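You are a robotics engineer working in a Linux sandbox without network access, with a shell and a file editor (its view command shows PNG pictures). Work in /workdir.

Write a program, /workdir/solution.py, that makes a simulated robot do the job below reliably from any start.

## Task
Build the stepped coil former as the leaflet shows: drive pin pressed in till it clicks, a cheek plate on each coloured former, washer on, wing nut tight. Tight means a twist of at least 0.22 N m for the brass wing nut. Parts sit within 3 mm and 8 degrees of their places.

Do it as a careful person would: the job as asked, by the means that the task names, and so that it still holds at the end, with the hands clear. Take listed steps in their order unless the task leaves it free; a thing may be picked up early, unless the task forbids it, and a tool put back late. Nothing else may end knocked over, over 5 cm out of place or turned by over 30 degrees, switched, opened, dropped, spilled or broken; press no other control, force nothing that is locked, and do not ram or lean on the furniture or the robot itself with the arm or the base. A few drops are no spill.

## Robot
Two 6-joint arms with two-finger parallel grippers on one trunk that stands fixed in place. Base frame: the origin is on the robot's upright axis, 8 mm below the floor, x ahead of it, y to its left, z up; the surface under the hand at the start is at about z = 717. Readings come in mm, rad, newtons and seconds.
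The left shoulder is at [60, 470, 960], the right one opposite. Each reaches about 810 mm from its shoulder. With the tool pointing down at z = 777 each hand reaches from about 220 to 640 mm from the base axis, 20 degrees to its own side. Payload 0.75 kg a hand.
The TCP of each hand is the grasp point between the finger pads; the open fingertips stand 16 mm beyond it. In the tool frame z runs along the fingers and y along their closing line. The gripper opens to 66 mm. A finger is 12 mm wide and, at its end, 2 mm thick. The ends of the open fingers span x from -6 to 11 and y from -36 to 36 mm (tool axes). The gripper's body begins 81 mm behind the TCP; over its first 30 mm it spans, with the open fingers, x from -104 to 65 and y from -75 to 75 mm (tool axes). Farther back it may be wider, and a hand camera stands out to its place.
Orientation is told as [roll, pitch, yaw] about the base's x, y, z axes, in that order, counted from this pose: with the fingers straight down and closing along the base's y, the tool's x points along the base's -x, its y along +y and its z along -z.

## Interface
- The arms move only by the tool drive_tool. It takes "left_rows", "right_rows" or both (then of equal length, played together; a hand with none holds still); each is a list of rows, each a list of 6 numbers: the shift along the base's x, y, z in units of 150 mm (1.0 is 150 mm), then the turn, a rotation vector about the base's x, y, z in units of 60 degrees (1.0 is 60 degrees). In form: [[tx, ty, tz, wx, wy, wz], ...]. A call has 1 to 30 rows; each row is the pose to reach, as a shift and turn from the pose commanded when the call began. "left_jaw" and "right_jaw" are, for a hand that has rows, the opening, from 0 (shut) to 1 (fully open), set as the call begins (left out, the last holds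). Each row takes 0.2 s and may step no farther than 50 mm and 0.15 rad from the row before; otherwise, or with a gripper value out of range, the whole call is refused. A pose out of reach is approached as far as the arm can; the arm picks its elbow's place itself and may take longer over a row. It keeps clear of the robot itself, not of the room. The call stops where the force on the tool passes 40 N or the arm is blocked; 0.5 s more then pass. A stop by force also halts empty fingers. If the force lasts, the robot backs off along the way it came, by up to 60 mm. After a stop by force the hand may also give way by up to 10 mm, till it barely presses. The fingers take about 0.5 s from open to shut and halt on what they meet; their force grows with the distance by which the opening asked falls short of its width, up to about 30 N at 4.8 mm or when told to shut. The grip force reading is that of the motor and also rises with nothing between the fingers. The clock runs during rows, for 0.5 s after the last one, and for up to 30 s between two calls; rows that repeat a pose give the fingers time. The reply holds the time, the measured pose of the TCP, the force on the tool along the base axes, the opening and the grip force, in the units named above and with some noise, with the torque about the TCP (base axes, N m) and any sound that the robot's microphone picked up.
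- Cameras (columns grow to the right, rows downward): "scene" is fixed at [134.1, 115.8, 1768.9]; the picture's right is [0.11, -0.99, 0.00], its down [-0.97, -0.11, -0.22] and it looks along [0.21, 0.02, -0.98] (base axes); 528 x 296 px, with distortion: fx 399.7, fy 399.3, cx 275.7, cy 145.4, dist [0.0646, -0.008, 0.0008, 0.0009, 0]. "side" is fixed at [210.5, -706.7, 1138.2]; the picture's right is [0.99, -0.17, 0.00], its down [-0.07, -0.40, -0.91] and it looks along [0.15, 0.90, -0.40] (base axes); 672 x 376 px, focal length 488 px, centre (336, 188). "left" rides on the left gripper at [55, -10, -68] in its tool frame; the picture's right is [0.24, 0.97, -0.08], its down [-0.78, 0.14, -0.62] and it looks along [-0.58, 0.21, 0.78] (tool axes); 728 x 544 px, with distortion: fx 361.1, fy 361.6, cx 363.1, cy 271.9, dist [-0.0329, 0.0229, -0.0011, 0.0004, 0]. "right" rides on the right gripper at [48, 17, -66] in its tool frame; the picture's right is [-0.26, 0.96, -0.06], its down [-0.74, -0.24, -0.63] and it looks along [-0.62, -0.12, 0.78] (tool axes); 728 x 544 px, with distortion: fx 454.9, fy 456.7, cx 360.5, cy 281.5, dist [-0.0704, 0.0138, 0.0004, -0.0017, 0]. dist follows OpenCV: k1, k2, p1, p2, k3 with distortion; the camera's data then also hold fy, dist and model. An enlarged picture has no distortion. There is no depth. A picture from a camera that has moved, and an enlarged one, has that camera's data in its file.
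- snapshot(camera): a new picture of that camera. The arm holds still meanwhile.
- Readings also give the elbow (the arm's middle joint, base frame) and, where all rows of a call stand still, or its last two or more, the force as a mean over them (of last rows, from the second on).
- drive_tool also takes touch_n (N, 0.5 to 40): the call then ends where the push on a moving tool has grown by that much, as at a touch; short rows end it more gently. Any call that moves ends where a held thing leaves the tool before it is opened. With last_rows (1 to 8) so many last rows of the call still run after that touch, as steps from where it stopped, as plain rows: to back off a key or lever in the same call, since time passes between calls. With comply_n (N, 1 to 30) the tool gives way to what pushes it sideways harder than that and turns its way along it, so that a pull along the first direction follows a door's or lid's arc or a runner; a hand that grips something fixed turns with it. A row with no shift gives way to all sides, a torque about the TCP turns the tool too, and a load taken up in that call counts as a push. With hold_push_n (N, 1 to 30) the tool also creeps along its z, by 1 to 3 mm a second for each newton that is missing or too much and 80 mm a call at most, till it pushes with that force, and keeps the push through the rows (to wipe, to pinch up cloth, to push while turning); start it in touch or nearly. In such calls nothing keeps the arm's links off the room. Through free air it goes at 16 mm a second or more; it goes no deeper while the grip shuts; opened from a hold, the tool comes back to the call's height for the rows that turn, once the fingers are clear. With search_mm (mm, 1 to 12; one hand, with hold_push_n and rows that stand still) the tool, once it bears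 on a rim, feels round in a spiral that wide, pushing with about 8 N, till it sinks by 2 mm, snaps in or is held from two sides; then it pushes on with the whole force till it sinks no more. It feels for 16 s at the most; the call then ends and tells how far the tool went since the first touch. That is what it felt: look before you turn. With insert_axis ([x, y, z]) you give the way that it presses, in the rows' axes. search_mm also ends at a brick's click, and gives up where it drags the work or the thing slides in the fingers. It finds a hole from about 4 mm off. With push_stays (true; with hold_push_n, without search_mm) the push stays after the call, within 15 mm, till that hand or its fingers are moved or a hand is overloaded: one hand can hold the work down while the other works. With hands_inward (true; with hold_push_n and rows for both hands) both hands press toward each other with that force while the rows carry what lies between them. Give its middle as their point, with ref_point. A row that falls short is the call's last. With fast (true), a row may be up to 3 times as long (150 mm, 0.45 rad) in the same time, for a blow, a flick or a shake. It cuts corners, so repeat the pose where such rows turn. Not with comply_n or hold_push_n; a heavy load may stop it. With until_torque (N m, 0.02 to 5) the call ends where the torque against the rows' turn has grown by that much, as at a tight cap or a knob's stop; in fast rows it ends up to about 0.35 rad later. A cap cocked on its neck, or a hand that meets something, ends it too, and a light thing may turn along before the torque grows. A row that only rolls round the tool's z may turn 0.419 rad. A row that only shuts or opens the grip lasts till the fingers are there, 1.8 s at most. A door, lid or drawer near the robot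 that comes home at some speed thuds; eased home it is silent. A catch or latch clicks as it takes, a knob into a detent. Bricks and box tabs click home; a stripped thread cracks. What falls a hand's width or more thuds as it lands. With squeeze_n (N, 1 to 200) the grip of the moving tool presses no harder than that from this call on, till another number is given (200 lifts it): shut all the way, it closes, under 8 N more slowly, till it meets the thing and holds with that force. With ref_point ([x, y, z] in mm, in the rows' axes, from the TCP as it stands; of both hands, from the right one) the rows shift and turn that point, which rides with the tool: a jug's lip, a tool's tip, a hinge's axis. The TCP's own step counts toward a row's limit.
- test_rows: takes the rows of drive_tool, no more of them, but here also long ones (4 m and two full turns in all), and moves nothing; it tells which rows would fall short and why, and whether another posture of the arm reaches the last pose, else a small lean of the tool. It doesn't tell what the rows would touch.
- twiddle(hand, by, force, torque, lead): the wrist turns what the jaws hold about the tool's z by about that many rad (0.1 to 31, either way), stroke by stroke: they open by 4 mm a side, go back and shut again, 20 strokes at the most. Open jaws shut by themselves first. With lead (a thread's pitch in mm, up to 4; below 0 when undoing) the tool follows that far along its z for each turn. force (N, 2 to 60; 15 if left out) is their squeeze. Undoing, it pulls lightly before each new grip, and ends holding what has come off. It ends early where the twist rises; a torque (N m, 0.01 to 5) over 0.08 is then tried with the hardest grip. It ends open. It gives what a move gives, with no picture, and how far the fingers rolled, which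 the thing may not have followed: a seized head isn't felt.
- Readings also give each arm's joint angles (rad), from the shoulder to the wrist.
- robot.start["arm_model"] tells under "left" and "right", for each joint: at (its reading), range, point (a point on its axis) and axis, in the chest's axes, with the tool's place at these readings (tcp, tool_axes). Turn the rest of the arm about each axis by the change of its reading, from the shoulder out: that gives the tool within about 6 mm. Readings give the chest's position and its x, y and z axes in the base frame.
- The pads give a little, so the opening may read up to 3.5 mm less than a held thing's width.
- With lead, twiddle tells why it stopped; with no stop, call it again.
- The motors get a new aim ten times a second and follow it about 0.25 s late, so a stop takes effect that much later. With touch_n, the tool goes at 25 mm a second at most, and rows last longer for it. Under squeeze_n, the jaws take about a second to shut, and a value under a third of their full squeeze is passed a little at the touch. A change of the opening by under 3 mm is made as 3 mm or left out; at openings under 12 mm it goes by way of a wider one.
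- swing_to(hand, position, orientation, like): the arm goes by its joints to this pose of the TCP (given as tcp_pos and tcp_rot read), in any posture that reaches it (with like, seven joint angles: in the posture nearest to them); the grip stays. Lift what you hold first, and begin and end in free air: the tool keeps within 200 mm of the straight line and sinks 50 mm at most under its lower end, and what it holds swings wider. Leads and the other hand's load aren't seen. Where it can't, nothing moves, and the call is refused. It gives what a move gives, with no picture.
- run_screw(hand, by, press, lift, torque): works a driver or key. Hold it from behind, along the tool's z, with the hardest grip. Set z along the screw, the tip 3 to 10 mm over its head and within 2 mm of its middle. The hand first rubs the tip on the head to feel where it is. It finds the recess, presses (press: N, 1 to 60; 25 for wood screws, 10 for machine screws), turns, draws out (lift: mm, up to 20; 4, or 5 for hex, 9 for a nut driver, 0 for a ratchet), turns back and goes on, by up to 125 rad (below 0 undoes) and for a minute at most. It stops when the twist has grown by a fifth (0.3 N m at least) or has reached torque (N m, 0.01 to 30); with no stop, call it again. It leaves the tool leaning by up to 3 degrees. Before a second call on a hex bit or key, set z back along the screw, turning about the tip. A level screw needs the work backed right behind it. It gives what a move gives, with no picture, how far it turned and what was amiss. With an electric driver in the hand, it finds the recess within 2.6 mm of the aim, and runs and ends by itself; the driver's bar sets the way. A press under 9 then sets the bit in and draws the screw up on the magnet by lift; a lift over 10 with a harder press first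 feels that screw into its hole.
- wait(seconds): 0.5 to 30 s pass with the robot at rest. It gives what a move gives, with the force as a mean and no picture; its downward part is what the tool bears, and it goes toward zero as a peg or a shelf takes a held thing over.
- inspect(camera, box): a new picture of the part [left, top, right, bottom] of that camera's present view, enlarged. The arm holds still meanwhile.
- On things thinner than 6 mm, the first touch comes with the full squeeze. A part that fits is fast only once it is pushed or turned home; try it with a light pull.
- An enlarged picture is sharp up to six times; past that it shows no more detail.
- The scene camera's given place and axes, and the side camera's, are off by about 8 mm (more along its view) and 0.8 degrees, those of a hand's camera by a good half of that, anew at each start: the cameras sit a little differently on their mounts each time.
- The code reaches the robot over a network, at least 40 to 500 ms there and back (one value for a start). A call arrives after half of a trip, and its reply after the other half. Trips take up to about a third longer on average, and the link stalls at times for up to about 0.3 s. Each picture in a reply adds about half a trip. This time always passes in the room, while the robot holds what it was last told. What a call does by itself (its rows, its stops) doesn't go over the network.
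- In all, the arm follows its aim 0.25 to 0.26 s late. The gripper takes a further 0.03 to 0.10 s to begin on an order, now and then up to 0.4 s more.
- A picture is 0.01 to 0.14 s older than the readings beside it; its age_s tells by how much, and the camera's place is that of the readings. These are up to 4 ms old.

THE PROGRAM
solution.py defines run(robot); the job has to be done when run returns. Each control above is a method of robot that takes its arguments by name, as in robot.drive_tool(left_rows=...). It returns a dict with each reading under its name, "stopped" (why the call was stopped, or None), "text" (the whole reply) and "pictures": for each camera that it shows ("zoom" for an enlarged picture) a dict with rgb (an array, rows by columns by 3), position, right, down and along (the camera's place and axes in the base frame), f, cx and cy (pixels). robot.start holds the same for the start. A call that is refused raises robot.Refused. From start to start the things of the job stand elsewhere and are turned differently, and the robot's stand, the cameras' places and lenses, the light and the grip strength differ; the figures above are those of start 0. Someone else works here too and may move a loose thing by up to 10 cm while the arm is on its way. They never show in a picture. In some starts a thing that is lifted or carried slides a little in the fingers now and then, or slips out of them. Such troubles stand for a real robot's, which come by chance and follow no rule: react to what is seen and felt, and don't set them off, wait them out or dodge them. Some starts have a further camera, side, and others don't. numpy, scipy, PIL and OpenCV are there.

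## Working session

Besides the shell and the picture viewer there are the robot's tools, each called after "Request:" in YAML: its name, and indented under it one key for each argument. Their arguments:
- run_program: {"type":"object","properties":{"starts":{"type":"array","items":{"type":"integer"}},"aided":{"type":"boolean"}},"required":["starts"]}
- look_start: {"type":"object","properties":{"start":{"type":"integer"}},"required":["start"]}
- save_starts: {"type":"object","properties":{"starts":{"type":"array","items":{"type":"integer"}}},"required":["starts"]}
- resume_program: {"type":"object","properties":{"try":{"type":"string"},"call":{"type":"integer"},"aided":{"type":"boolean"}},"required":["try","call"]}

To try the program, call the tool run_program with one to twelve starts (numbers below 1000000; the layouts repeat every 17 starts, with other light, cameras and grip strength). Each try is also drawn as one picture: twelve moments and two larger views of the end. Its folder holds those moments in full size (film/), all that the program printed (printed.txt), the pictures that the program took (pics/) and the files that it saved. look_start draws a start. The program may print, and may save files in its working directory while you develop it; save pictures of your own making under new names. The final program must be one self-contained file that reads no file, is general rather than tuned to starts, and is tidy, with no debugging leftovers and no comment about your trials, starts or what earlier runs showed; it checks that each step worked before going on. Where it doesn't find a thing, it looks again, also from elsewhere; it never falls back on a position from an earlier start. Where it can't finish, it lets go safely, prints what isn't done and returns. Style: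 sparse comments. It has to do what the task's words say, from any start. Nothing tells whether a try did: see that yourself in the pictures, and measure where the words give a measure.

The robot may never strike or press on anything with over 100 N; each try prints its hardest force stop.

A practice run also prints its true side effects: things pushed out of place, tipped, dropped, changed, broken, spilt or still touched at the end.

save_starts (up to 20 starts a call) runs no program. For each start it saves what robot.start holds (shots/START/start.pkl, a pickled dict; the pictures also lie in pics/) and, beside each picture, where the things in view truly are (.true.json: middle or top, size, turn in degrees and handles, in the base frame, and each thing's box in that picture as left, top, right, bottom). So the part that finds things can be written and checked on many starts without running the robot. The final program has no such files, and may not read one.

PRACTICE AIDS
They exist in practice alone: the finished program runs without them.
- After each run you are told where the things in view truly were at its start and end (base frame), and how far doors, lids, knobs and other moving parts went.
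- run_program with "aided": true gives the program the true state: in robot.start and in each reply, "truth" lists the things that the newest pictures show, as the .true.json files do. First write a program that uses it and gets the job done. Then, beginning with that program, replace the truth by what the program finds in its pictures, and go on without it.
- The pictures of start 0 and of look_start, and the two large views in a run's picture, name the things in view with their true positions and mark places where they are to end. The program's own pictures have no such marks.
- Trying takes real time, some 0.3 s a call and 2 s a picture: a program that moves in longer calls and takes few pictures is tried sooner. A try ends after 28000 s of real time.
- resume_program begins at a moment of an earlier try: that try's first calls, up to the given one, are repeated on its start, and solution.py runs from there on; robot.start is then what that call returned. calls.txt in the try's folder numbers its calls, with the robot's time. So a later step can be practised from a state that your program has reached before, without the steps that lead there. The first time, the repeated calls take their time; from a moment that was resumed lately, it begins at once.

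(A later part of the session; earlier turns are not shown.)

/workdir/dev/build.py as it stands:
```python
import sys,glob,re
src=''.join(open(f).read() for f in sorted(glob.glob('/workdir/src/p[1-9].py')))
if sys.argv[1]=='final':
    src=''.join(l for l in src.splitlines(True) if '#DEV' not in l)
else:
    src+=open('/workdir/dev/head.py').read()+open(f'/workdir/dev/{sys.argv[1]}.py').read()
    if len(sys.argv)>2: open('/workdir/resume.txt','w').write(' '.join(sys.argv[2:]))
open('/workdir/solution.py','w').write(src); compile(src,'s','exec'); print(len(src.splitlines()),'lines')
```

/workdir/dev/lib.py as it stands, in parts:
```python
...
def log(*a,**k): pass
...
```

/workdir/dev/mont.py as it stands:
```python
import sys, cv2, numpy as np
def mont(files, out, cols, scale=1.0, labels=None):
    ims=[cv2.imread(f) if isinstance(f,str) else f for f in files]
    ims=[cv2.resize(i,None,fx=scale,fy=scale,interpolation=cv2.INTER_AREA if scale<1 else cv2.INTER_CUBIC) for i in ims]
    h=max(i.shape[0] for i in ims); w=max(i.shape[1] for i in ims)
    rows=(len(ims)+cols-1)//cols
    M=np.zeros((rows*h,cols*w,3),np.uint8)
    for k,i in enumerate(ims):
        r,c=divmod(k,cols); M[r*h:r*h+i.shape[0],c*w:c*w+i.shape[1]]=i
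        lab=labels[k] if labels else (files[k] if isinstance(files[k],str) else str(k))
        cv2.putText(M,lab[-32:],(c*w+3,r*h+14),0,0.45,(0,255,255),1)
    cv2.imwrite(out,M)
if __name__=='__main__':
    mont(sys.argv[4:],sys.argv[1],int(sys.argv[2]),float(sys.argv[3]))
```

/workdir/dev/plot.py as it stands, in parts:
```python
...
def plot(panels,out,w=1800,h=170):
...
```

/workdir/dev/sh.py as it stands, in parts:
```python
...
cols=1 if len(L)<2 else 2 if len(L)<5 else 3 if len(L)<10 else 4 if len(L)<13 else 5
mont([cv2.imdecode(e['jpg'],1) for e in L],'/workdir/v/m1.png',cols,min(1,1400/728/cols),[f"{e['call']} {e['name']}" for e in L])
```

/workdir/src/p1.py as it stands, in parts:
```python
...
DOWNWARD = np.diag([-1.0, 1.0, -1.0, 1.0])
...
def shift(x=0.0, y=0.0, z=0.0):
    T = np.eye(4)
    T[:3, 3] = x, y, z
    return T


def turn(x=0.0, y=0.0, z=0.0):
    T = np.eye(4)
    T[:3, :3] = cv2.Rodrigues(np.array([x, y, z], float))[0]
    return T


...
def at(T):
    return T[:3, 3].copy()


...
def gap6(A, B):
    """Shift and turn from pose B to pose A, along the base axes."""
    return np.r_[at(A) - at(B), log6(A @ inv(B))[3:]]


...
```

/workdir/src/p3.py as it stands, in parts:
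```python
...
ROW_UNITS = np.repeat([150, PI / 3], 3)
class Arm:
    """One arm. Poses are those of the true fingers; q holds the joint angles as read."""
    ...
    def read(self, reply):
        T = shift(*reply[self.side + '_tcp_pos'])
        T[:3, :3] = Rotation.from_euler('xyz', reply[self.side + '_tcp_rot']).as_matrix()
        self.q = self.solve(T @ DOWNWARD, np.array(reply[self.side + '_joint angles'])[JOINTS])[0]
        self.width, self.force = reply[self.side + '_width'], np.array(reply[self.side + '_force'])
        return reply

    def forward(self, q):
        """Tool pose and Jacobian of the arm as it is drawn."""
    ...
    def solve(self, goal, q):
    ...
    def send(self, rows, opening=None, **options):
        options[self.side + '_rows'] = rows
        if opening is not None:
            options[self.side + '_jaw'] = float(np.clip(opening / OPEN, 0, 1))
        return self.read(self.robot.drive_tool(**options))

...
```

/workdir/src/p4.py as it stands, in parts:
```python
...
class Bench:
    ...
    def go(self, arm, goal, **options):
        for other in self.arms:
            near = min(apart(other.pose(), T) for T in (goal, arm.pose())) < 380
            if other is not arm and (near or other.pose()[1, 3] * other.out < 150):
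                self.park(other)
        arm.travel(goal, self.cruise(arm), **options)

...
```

```bash
cd /workdir; for s in 6 0 5; do grep " cal " runs/008_start$s/notes.txt | tail -1; grep -E "spot|table|CHECK|END|Error|STOP" runs/008_start$s/notes.txt | cut -c1-560; done; grep -E "settle|down" runs/008_start6/notes.txt | awk '{$1="";printf "%s", $0; if($2=="down")print ""}' | sed 's/settle//g'; head -5 runs/008_start6/calls.txt | cut -c1-200
```

```text
46 cal 75 0.979 [0.13 0.15 0.32 0.16 0.19 0.08]
46 spot washer [1.0, 1.0, 1.0, 1.0, 0.4, 0.4, 0.4, 0.4, 0.37, 0.37, 0.35, 0.35, 0.32, 0.28, 0.28, 0.24, 0.24, 0.18, 0.17, 0.15]
46 spot block [0.96, 0.96, 0.96, 0.61, 0.6, 0.6, 0.59, 0.57, 0.5, 0.39, 0.35, 0.31, 0.31, 0.3, 0.3, 0.26, 0.26, 0.24, 0.24, 0.2]
46 spot nut [0.89, 0.89, 0.89, 0.89, 0.89, 0.89, 0.89, 0.49, 0.37, 0.37, 0.29, 0.29, 0.29, 0.26, 0.25, 0.25, 0.23, 0.23, 0.22, 0.14]
46 spot pin [0.69, 0.52, 0.46, 0.36, 0.35, 0.33]
46 table 707.706 [('white', [292.0, -101.0, 729.0]), ('mandrel', [351.0, 19.0, 739.0]), ('red', [333.0, -246.0, 729.0]), ('green', [251.0, -235.0, 729.0]), ('blue', [375.0, -118.0, 729.0]), ('yellow', [257.0, -382.0, 718.0]), ('cheek', [351.0, 161.0, 729.0]), ('cheek', [353.0, 256.0, 729.0]), ('cheek', [355.0, 350.0, 729.0]), ('cheek', [234.0, 261.0, 729.0]), ('cheek', [235.0, 349.0, 729.0]), ('washer', [230.0, 164.0, 728.0]), ('block', [252.0, -312.0, 739.0]), ('nut', [345.0, -182.0, 729.0]), ('pin', [227.0, -319.0, 808.0])]
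46 CHECKPOINT survey t 119.5 cpu 34.36
161 END t 325.6 cpu 35.425
44 cal 83 0.953 [0.23 0.18 0.49 0.23 0.2  0.09]
44 spot washer [0.98, 0.98, 0.98, 0.98, 0.98, 0.98, 0.97, 0.61, 0.41, 0.37, 0.37, 0.37, 0.36, 0.33, 0.32, 0.31, 0.29, 0.28, 0.27, 0.21]
44 spot block [0.91, 0.91, 0.91, 0.91, 0.91, 0.91, 0.59, 0.57, 0.31, 0.3, 0.26, 0.26, 0.26, 0.24, 0.23, 0.22, 0.21, 0.2, 0.19, 0.19]
44 spot nut [0.87, 0.87, 0.87, 0.87, 0.87, 0.87, 0.87, 0.39, 0.38, 0.34, 0.32, 0.31, 0.28, 0.27, 0.27, 0.27, 0.24, 0.22, 0.21, 0.2]
44 spot pin [0.74, 0.42, 0.38, 0.36, 0.32, 0.32, 0.29]
44 table 717.713 [('blue', [381.0, 17.0, 737.0]), ('white', [278.0, 24.0, 737.0]), ('yellow', [304.0, -229.0, 729.0]), ('red', [361.0, -97.0, 736.0]), ('green', [307.0, -108.0, 737.0]), ('mandrel', [369.0, 133.0, 746.0]), ('cheek', [369.0, 327.0, 739.0]), ('cheek', [361.0, 417.0, 739.0]), ('cheek', [225.0, 499.0, 739.0]), ('cheek', [238.0, 407.0, 739.0]), ('cheek', [354.0, 508.0, 739.0]), ('washer', [245.0, 317.0, 738.0]), ('block', [305.0, -158.0, 746.0]), ('nut', [249.0, -136.0, 736.0]), ('pin', [304.0, -174.0, 815.0])]
44 CHECKPOINT survey t 103.0 cpu 33.213
144 END t 259.4 cpu 34.123
44 cal 63 0.99 [0.16 0.18 0.4  0.22 0.18 0.09]
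44 spot washer [1.0, 1.0, 1.0, 1.0, 1.0, 1.0, 1.0, 1.0, 0.45, 0.45, 0.43, 0.41, 0.41, 0.4, 0.38, 0.3, 0.3, 0.29, 0.27, 0.21]
44 spot block [0.78, 0.78, 0.78, 0.78, 0.59, 0.45, 0.42, 0.38, 0.34, 0.28, 0.27, 0.27, 0.27, 0.26, 0.25, 0.24, 0.23, 0.23, 0.2, 0.17]
44 spot nut [0.66, 0.65, 0.31, 0.29, 0.29, 0.29, 0.29, 0.27, 0.27, 0.26, 0.24, 0.23, 0.22, 0.22, 0.21, 0.19, 0.18, 0.17, 0.17, 0.17]
44 spot pin [0.78, 0.54, 0.33, 0.26]
44 table 699.912 [('mandrel', [515.0, -0.0, 731.0]), ('green', [339.0, -241.0, 722.0]), ('white', [367.0, -152.0, 722.0]), ('yellow', [453.0, -338.0, 722.0]), ('red', [466.0, -245.0, 722.0]), ('blue', [495.0, -158.0, 722.0]), ('cheek', [442.0, 194.0, 722.0]), ('cheek', [456.0, 277.0, 722.0]), ('cheek', [332.0, 300.0, 722.0]), ('cheek', [350.0, 382.0, 722.0]), ('cheek', [471.0, 361.0, 721.0]), ('washer', [321.0, 215.0, 721.0]), ('block', [365.0, -320.0, 732.0]), ('nut', [367.0, -358.0, 722.0]), ('pin', [367.0, -297.0, 803.0])]
44 CHECKPOINT survey t 109.2 cpu 30.543
130 END t 259.6 cpu 31.368
  [ -5.91 -16.27 -15.11]  [-0.88 -0.33 -0.34]  [ 0.08 0.82 -0.3 ]  [ 0.94 -0.35 -0.05]  [-0.04 1.42 -0.08]  [0.69 0.94 0.4 ]  [0.97 0.14 0.69]  [-0.57 -0.48 0.67] down [-0.08 1.55 -3.19]
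  [ -8.77 26.81 -15.11]  [4.04 0.26 0.19]  [-2.29 0.4 0.22]  [-1.64 -1.16 1.35]  [ 0.14 -1.15 0.45]  [-0.13 0.05 0.44] down [ 0.16 -0.31 -4.32]
  [-19.08 -7.76 -14.66]  [ 1.22 -2.48 -0.03]  [-1.61 1.44 0.19]  [1.08 0.21 0.75]  [0.04 1.82 0.63]  [ 1.61 0.26 -0.38]  [-1.06 0.92 -0.37]  [ 0.31 -0.75 0.12] down [-1.18 1.45 -4.49]
  [ 12.23 -11.81 -11.88]  [-1.86 -0.85 -2.6 ]  [ 0.52 -0.22 0.24]  [0.93 1.04 0.12]  [ 0.23 0.44 -0.28]  [-0.18 -0.25 0.12] down [ 0.79 1.26 -4.05]
  [ -8.29 -5.15 -13.91]  [ 1.05 -0.92 0.23]  [-0.41 0.86 -0.36]  [ 0.6 -0.54 -0.04]  [-0.69 1.81 -0.19]  [ 1.29 -0.19 0. ]  [ 0.06 -0.25 -0.06] down [ 1.26 0.19 -4.56]
  [ 0.44 -11.3 -14.02]  [-1.9 0.07 0.53]  [ 1.44 -0.9 -0.54]  [-0.53 0.47 -0.72]  [ 1.18 0.82 -0.34]  [ 0.28 0.73 -0.39]  [-0.91 -0.77 -0.12]  [ 0.18 -0.94 -0.23] down [-0.31 0.67 -4.22]
  [ -9.09 -16.41 -14.64]  [2.16 0.73 0.44]  [-2.5 0.06 -2.33]  [ 0.87 2.41 -0.03]  [-2.37 -0.39 1.35]  [1.96 0.37 0.35]  [-1.41 -2.13 0.53]  [1.66 1.05 0.25] down [-0.84 -1.08 -3.97]
  [ -6.14 26.47 -12.87]  [-1.61 -0.06 -1.84]  [ 1.16 1.25 -0.95]  [ 0.1 -1.4 2.15]  [1.49 0.87 0.26]  [-1.15 -0.83 0.16]  [2.13 0.18 0.32]  [-0.8 -0.89 -0.15] down [ 1.41 -0.3 -4.48]
  [-19.46 -10.72 -12.92]  [0.76 1.07 0.56]  [ 0.18 -1.47 0.22]  [ 1.19 1.29 -0.24]  [-1.11 1.23 0.2 ]  [ 2.22 -0.78 -0.2 ]  [-0.62 -1.44 0.13]  [ 0.79 1.19 -0.24] down [ 0.15 -1.59 -2.09]
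  [ 10.13 -10.83 -15.85]  [-0.14 -3.3 1.2 ]  [ 1.9 1.89 -0.16]  [-1.74 1.06 0.18]  [1.23 0.85 0.18]  [-0.78 -1.22 0.44]  [ 2.08 -0.21 0.42]  [-1.11 0.44 -0.83] down [ 1.15 -0.59 -3.56]
  [ -7.36 -8.45 -12.11]  [ 0.83 1.6 -1.64]  [-1.35 0.38 -1.25]  [-0.48 0.65 -0.43]  [0.38 0.42 0.16]  [ 0.14 -0.57 0.33]  [ 0.14 -0.57 0.33]  [-0.59 1.08 0.29] down [-0.34 -0.88 -5.26]
  [ -2.11 -11.19 -13.71]  [ 2.08 -1.91 1.22]  [ 0.42 -1.05 0.83]  [0.25 1. 0.77]  [-0.55 -1.06 0.85]  [1.54 0.9 0.64]  [-1.19 -1.36 -0.15]  [-0.82 1.54 -1.59] down [ 0.45 -0.29 -4.86]
1 3.7 s drive_tool
2 8.0 s drive_tool
3 8.4 s inspect
4 14.1 s drive_tool
5 14.6 s inspect
```

```bash
cd /workdir && cat dev/plot.py && cat > dev/u6.py <<'EOF'
from lib import *
class F: pass
ims=[]
for st in (6,0,5):
    rb=F(); rb.start=pickle.load(open(f'shots/{st}/start.pkl','rb')); L=pickle.load(open(f'runs/008_start{st}/log.pkl','rb'))
    for side in('right',):
        a=Arm(rb,side); C=a.forward(a.q)[0]; lead=np.zeros(6); R=[]
        for e in L:
            if e['tag']!='drive' or e['side']!=side: continue
            d=gap6(a.forward(e['aim']+e['lead'])[0],a.forward(e['q0']+lead)[0]); p=at(C)+d[:3]; C=turn(*d[3:])@C; C[:3,3]=p
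            lead=e['aim']+e['lead']-e['q']; edge=np.where(np.abs(e['q']-e['q0'])>2e-3,e['lead'],np.clip(lead,-a.play,a.play)); lead+=(edge-lead)*(1 if norm(e['aim']-e['q0'])>.1 else .5)
            qc=a.solve(C,e['q'])[0]; J=a.forward(e['q'])[1]; r=e['reply']; tau=J.T@np.r_[np.array(r[side+'_force'])/1000,r[side+'_ft_torque']]
            if e['call']>48 and abs(e['q'][5]-L[-1]['q'][5]*(1 if side=='left' else 1))<9: R.append(np.r_[(qc-e['q'])*1e3,tau,(e['q']-e['q0'])*1e3,e['q']])
        R=np.array(R); R=R[norm(R[:,18:]-np.median(R[:,18:],0),axis=1)<0.03]
        print(st,side,'K',np.array([np.polyfit(R[:,j],R[:,6+j],1)[0]*1e3 for j in range(6)]),'tau range',R[:,6:12].min(0),R[:,6:12].max(0))
        for j in range(3):
          for x,y in((R[:,j],R[:,6+j]),(R[:,12+j].clip(-10,10),R[:,6+j])):
            im=np.full((260,260,3),255,np.uint8); cv2.rectangle(im,(0,0),(259,259),0)
            for u,v in zip(x,y): cv2.circle(im,(int(10+240*(u-x.min())/np.ptp(x)),int(250-220*(v-y.min())/np.ptp(y))),2,(0,0,200),-1)
            cv2.putText(im,f'   j{j} x {x.min():.0f}..{x.max():.0f} y {y.min():.1f}..{y.max():.1f}',(5,15),0,.45,0); ims.append(im)
print(r['text'])
mont(ims,'v/m1.png',6,1,['']*99)
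EOF
python3 dev/u6.py
```

```text
import numpy as np, cv2
def plot(panels,out,w=1800,h=170):
    im=np.full((h*len(panels),w,3),255,np.uint8); cols=[(200,0,0),(0,0,220),(0,150,0),(150,0,150),(0,140,200),(90,90,90)]
    for k,(name,ys) in enumerate(panels):
        lo=min(np.min(y) for y in ys); hi=max(np.max(y) for y in ys)+1e-9
        cv2.line(im,(0,h*k),(w,h*k),(0,0,0))
        Y=lambda v:(h*k+h-8-(np.asarray(v)-lo)/(hi-lo)*(h-16)).astype(int)
        if lo<0<hi: cv2.line(im,(0,int(Y(0))),(w,int(Y(0))),(190,190,190))
        for y,c in zip(ys,cols):
            p=np.c_[np.linspace(60,w-10,len(y)).astype(int),Y(y)]
            cv2.polylines(im,[p.astype(np.int32)],False,c,1,cv2.LINE_AA)
            for u in p: cv2.circle(im,tuple(map(int,u)),2,c,-1)
        cv2.putText(im,f'{hi:.3g} {name}',(0,h*k+14),0,0.45,(0,0,0)); cv2.putText(im,f'{lo:.3g}',(0,h*k+h-4),0,0.45,(0,0,0))
    cv2.imwrite(out,im)
6 right K [ -37.74    6.31 -180.55    4.94   73.31   -9.3 ] tau range [-0.71 -1.36 -2.72 -0.26 -1.86 -0.11] [0.57 1.25 2.7  0.24 1.79 0.09]
0 right K [ -14.13  -15.32 -163.66    5.05   68.27   -7.04] tau range [-0.5  -1.33 -2.68 -0.25 -1.87 -0.09] [0.47 1.93 2.01 0.24 1.54 0.09]
5 right K [ -27.93  -14.82 -138.25   -7.17   37.91   -4.03] tau range [-0.51 -1.   -2.26 -0.2  -1.62 -0.07] [0.63 1.77 2.24 0.35 1.4  0.08]
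clock: 196.2
left_tcp_pos: [301.7, 479.8, 982.0]
left_tcp_rot: [-0.061, 0.035, -0.019]
left_force: [1.8, -1.2, -0.2]
left_ft_torque: [-0.05, 0.03, 0.07]
left_width: 65.9
left_grasp_force: 0.0
left_joint angles: [-0.089, -0.323, 0.0, 2.171, 0.059, 1.335, -0.122]
left_elbow: [21.1, 466.9, 1262.9]
right_tcp_pos: [314.9, -485.0, 981.3]
right_tcp_rot: [-0.03, -0.044, 0.047]
right_force: [1.0, 1.0, -2.8]
right_ft_torque: [0.03, -0.06, -0.07]
right_width: 65.9
right_grasp_force: 0.1
right_joint angles: [-0.038, -0.335, 0.0, 2.183, -0.028, 1.248, -0.079]
right_elbow: [16.9, -468.0, 1262.9]
right joints allow a turn about the tool's z of: [3.142, -2.967]
chest position: [-0.2, -0.1, 960.1]
chest axes: [[1.0, 0.0, 0.0], [0.0, 1.0, 0.0], [0.0, 0.0, 1.0]]
```

View /workdir/v/m1.png

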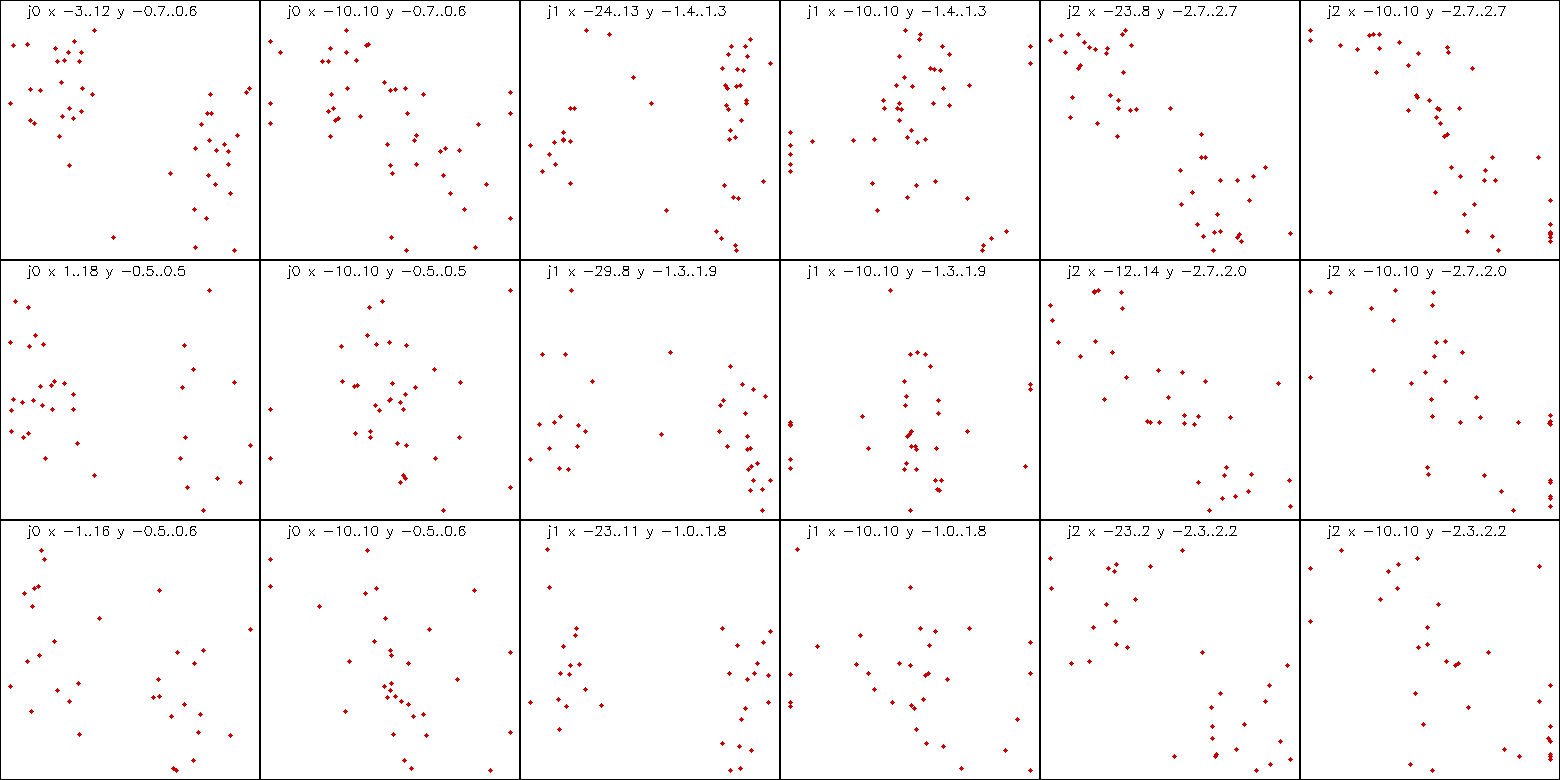

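```bash
cd /workdir && cat > dev/e2.py <<'EOF'
Job=Bench
def main(j):
    arm=j.arms[1]; arm.read(j.robot.start)
    T=shift(350,0,j.table+165)@turn(z=-arm.out)@DOWNWARD
    j.go(arm,T); base=arm.q.copy(); cur=base+arm.lead
    def cmd(dq,tag,n=2):
        nonlocal cur
        r=arm.send([(gap6(arm.forward(base+dq)[0],arm.forward(cur)[0])/ROW_UNITS).tolist()]*n); cur=base+dq
        log('id',name=tag,dq=dq,q=arm.q-base,reply=r)
    for a in (3,-2,1.5,-1.2,1,-.7,.5,0): cmd(arm.play*a,'dither')
    for k in range(6): cmd(np.zeros(6),'still')
    for amp in (1e-5,1e-4,1e-3,4e-3):
        for k in range(10): cmd(np.array([0,amp*(-1)**k,0,0,0,0]),f'amp{amp}')
    for k in range(10): cmd(np.array([0,0,0,0,0,.02*(-1)**k]),f'roll')
    for jj in range(6):
        for v in list(range(0,5))+list(range(3,-5,-1))+list(range(-3,5))+[0]:
            cmd(np.eye(6)[jj]*v*max(arm.play[jj]*0.6,.002),f'j{jj}')
    for k in range(4): cmd(np.eye(6)[1]*0.04,'creep',6)
    log('J',J=arm.forward(base)[1])
EOF
python3 dev/build.py e2 008_start6 46
```

```text
873 lines
```

Request:
resume_program:
  try: "008_start6"
  call: 46

```text
start 6: the program ran to its end; ended at 392 s after 201 calls; force stops 0; side effects: none; picture: runs/009_start6/film.png
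truly, at the start (base frame, mm): mandrel foot middle [357.0, 19.0, 771.0], turned -92.0 degrees; white former middle [299.0, -100.0, 724.0], turned 89.0 degrees; brown cheek plate middle [360.0, 350.0, 728.0], turned -1.0 degrees; blue former middle [382.0, -117.0, 724.0], turned -115.0 degrees; brown cheek plate middle [358.0, 256.0, 728.0], turned -1.0 degrees; green former middle [258.0, -235.0, 724.0], turned -119.0 degrees; brown cheek plate middle [357.0, 162.0, 728.0], turned -1.0 degrees; yellow former middle [267.0, -380.0, 721.0], turned -90.0 degrees; brown cheek plate middle [240.0, 349.0, 728.0], turned -14.0 degrees; red former middle [341.0, -245.0, 724.0], turned -161.0 degrees; brown cheek plate middle [240.0, 261.0, 728.0], turned 175.0 degrees; wide washer middle [236.0, 163.0, 727.0], turned -92.0 degrees; drive pin middle [235.0, -319.0, 764.0], turned 154.0 degrees; brass wing nut middle [352.0, -182.0, 729.0], turned -27.0 degrees; former board middle [302.0, -231.0, 725.0], turned -98.0 degrees; coil former leaflet middle [650.0, -46.0, 844.0], turned -91.0 degrees
truly, at the end (base frame, mm): mandrel foot middle [357.0, 19.0, 771.0], turned -92.0 degrees; white former middle [299.0, -100.0, 724.0], turned 89.0 degrees; brown cheek plate middle [360.0, 350.0, 728.0], turned -1.0 degrees; blue former middle [382.0, -117.0, 724.0], turned -115.0 degrees; brown cheek plate middle [358.0, 256.0, 728.0], turned -1.0 degrees; green former middle [258.0, -235.0, 724.0], turned -119.0 degrees; brown cheek plate middle [357.0, 162.0, 728.0], turned -1.0 degrees; yellow former middle [267.0, -380.0, 721.0], turned -90.0 degrees; brown cheek plate middle [240.0, 349.0, 728.0], turned -14.0 degrees; red former middle [341.0, -245.0, 724.0], turned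 -161.0 degrees; brown cheek plate middle [240.0, 261.0, 728.0], turned 175.0 degrees; wide washer middle [236.0, 163.0, 727.0], turned -92.0 degrees; drive pin middle [235.0, -319.0, 764.0], turned 154.0 degrees; brass wing nut middle [352.0, -182.0, 729.0], turned -27.0 degrees; former board middle [302.0, -231.0, 725.0], turned -98.0 degrees; coil former leaflet middle [650.0, -46.0, 844.0], turned -91.0 degrees
```

```bash
cd /workdir && cat > dev/u7.py <<'EOF'
from lib import *
from plot import plot
L=pickle.load(open('runs/009_start6/log.pkl','rb')); J=L[-1]['J']; print(J); L=[e for e in L if e['tag']=='id']
D=np.array([e['dq'] for e in L])*1e3; Q=np.array([e['q'] for e in L])*1e3; P=np.array([e['reply']['right_tcp_pos'] for e in L])
plot([(f'j{j}',[D[8:,j],Q[8:,j]]) for j in range(6)]+[('xyz',list((P-P[8])[8:].T))],'v/m1.png',1600,150)
EOF
python3 dev/u7.py
```

```text
[[-477.8   -45.86 -127.99 -168.89 -101.3     0.11]
 [ 294.7   -76.63 -213.88   99.6  -172.09   -0.06]
 [   0.   -561.32 -300.69   -7.44   -4.74    0.  ]
 [   0.     -0.86   -0.86    0.51   -0.86    0.04]
 [   0.      0.51    0.51    0.85    0.51    0.  ]
 [   1.      0.      0.     -0.17   -0.04   -1.  ]]
```

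View /workdir/v/m1.png

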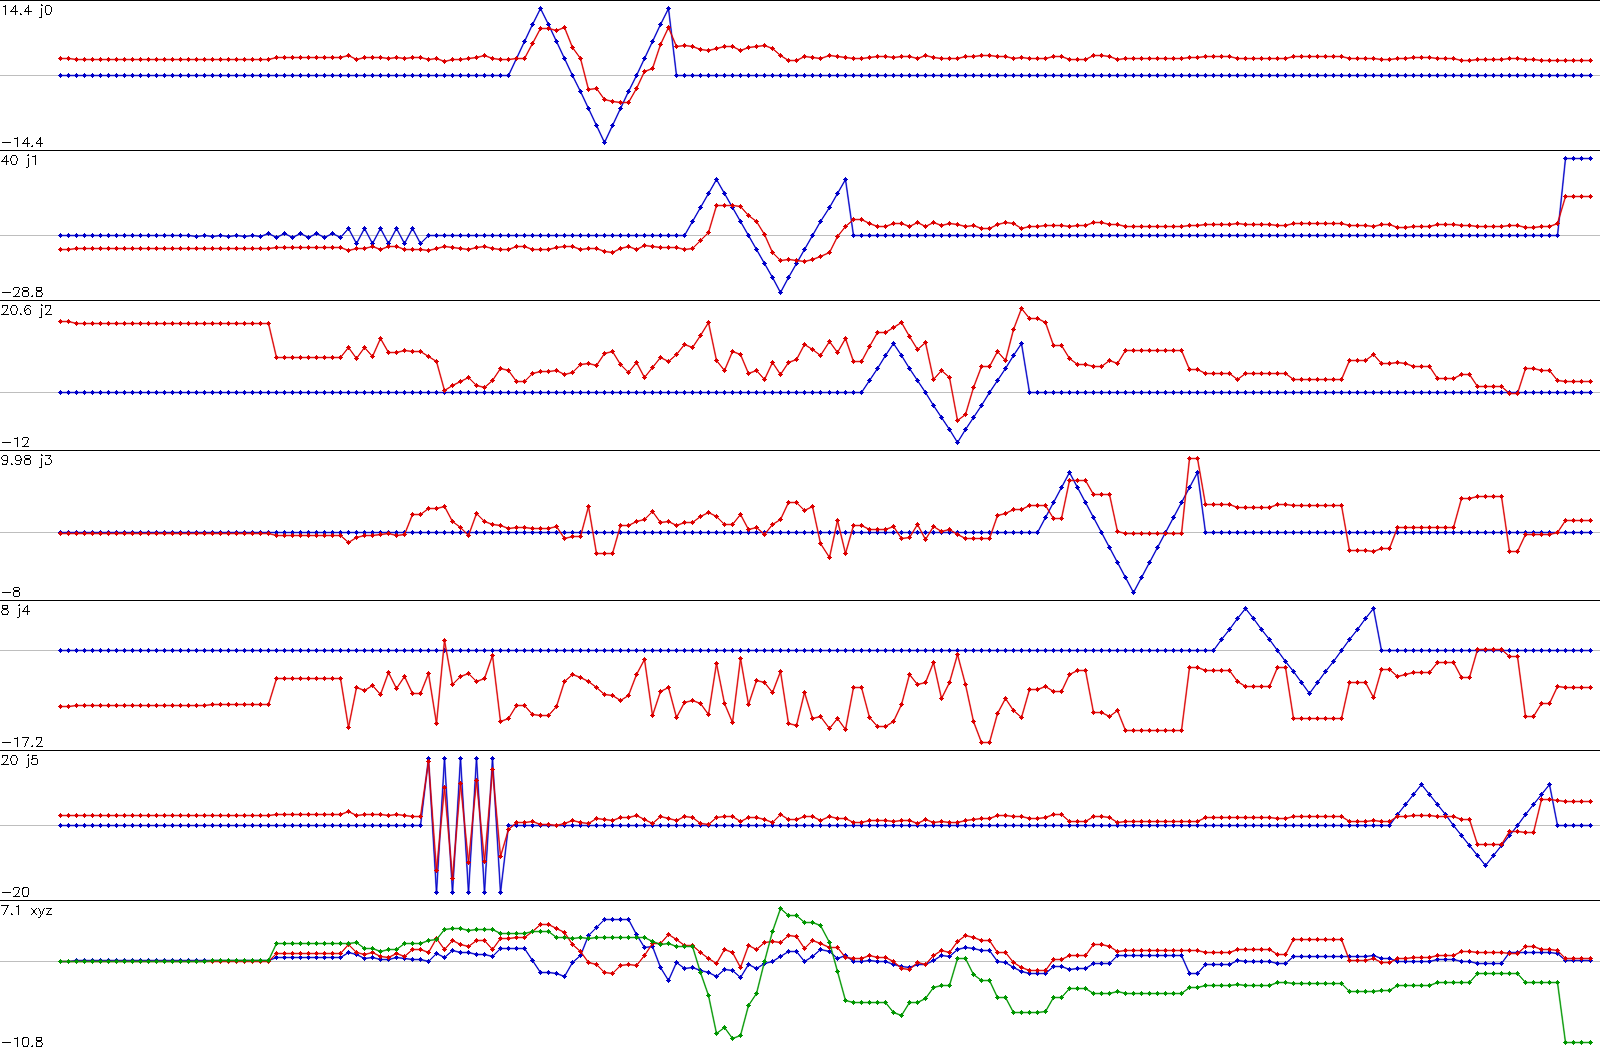

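```bash
cd /workdir && cat > dev/u6.py <<'EOF'
from lib import *
class F: pass
for st in (6,0,5):
    rb=F(); rb.start=pickle.load(open(f'shots/{st}/start.pkl','rb')); L=pickle.load(open(f'runs/008_start{st}/log.pkl','rb'))
    for side in('left','right'):
        a=Arm(rb,side); C=a.forward(a.q)[0]; lead=np.zeros(6); R=[]
        for e in L:
            if e['tag']!='drive' or e['side']!=side: continue
            d=gap6(a.forward(e['aim']+e['lead'])[0],a.forward(e['q0']+lead)[0]); p=at(C)+d[:3]; C=turn(*d[3:])@C; C[:3,3]=p
            lead=e['aim']+e['lead']-e['q']; edge=np.where(np.abs(e['q']-e['q0'])>2e-3,e['lead'],np.clip(lead,-a.play,a.play)); lead+=(edge-lead)*(1 if norm(e['aim']-e['q0'])>.1 else .5)
            qc=a.solve(C,e['q'])[0]; R.append(np.r_[(qc-e['q'])*1e3,e['lead']/a.play,e['q'],e['n']])
        A=np.array(R); R=A[norm(A[:,12:18]-np.median(A[-40:,12:18],0),axis=1)<0.12]
        P=[np.polyfit(R[:,6+j],R[:,j],1) for j in range(6)]; res=np.array([R[:,j]-np.polyval(P[j],R[:,6+j]) for j in range(6)]).T
        J=a.forward(R[-1,12:18])[1]; x=res@J.T/1e3
        print(st,side,'play',np.array(P)[:,0],'bias',np.array(P)[:,1],'sd',res.std(0),'tcp',x.std(0)[:3],x.std(0)[3:]*1e3)
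        if st==0: print(np.c_[A[:13,:6]-A[:13,6:12]*np.array(P)[:,0],A[:13,6:12],A[:13,18]].round(0).astype(int))
EOF
python3 dev/u6.py
```

```text
6 left play [ 3.74 12.24  6.73  1.03  1.6   3.85] bias [  8.07  -1.8   -9.8  -21.12  -6.24  14.91] sd [1.47 2.14 3.35 2.21 3.24 2.35] tcp [0.57 0.74 1.08] [2.59 2.62 2.04]
6 right play [ 4.8  13.52  7.86  1.91  2.32  4.8 ] bias [  5.04  -5.9   -8.55 -11.32   2.81  11.26] sd [1.39 1.95 3.33 2.31 3.53 2.89] tcp [0.56 0.61 0.51] [2.82 2.27 2.28]
0 left play [ 6.1  13.15  7.4   1.38  1.49  4.79] bias [  4.88  -2.69 -15.44 -11.74   6.04   9.68] sd [1.38 1.98 3.79 1.62 3.95 2.23] tcp [0.7  0.78 1.01] [3.06 2.48 2.14]
[[  5   4  -3  -8  -6   5  -1   1   1   0  -1  -1   9]
 [ 12   4   2 -25 -14  32   1   1   1  -1  -1  -1  21]
 [  7 -21  24 -24 -44  24   1   1  -1   1   1  -1  18]
 [  3   9  23 -33 -61  35  -1  -1   1   1  -1  -1   8]
 [  8  -5  -3 -15  -7  12   1   1  -1   1   1   1  27]
 [  4 -13   0  -7   1   1   1   1  -1   1   1   1   8]
 [ -2  -2 -12   6   7  -1  -1  -1   1   1  -1   1  13]
 [-12  18  -1  27  -7 -39  -1  -1   1   1  -1   1  25]
 [-12  -4   8  35 -20 -32   1   1  -1  -1   1   1   8]
 [ -4   1 -24  13  16  -7   1   1  -1  -1   1  -1  27]
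 [ 10  19   8 -15 -10  16  -1  -1  -1  -1   1  -1  22]
 [  5   0 -19  -9   8   7   1   1  -1  -1   1  -1  22]
 [  6  -5  -8 -11  -1   6  -1  -1   1   1   1  -1   2]]
0 right play [ 5.76 13.52  6.61  2.03  1.78  4.38] bias [  8.31  -9.68  -0.88 -21.02  -7.09  16.22] sd [1.34 2.53 4.53 1.53 4.61 3.05] tcp [0.66 0.66 0.93] [2.72 2.23 2.46]
[[  9  10   8 -18 -19  17  -1   0   1   0  -1  -1  18]
 [  7   1  -3 -13  -7   7   1   1  -1  -1   1  -1  13]
 [  2   1  -7   0   4  -3  -1   1  -1   1  -1   1  12]
 [ -6  -8  -2  21  -1 -11   1   1  -1  -1   1   1  14]
 [-12   2   9  46 -22 -44  -1  -1   1  -1  -1   1  11]
 [  2   3 -20  -6  12  -2   1   1  -1  -1   1  -1  29]
 [  2  -3 -13  -3   6   0   1   1  -1  -1   1  -1   3]
 [  3   2 -19  -6  10  -2   0  -1   1   1  -1   1   1]
 [  7  -7  -1 -16  -5   4   1  -1  -1  -1  -1  -1  10]
 [ 10 -27  30 -22 -32  -1  -1   1  -1  -1   1  -1  10]
 [ 14  -1  26 -44 -41  51  -1  -1   1  -1  -1  -1  12]
 [ -2 -26  34 -12 -61   7   1   1  -1   1   1  -1  18]
 [  7 -38  51 -23 -50  18   1   1  -1   1   1   1  18]]
5 left play [ 5.67 13.04  5.55  1.58  0.76  5.07] bias [  8.15   3.05 -10.95 -22.26  -8.57  15.54] sd [1.46 2.11 4.08 1.94 3.25 3.03] tcp [0.63 0.76 0.85] [2.72 1.91 3.29]
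5 right play [ 5.4  12.85  6.24  1.6   2.35  3.94] bias [  5.6   -5.39 -10.43 -12.15   4.21  11.38] sd [1.6  2.24 4.12 2.11 3.76 2.58] tcp [0.62 0.76 0.88] [2.88 2.43 2.29]
```

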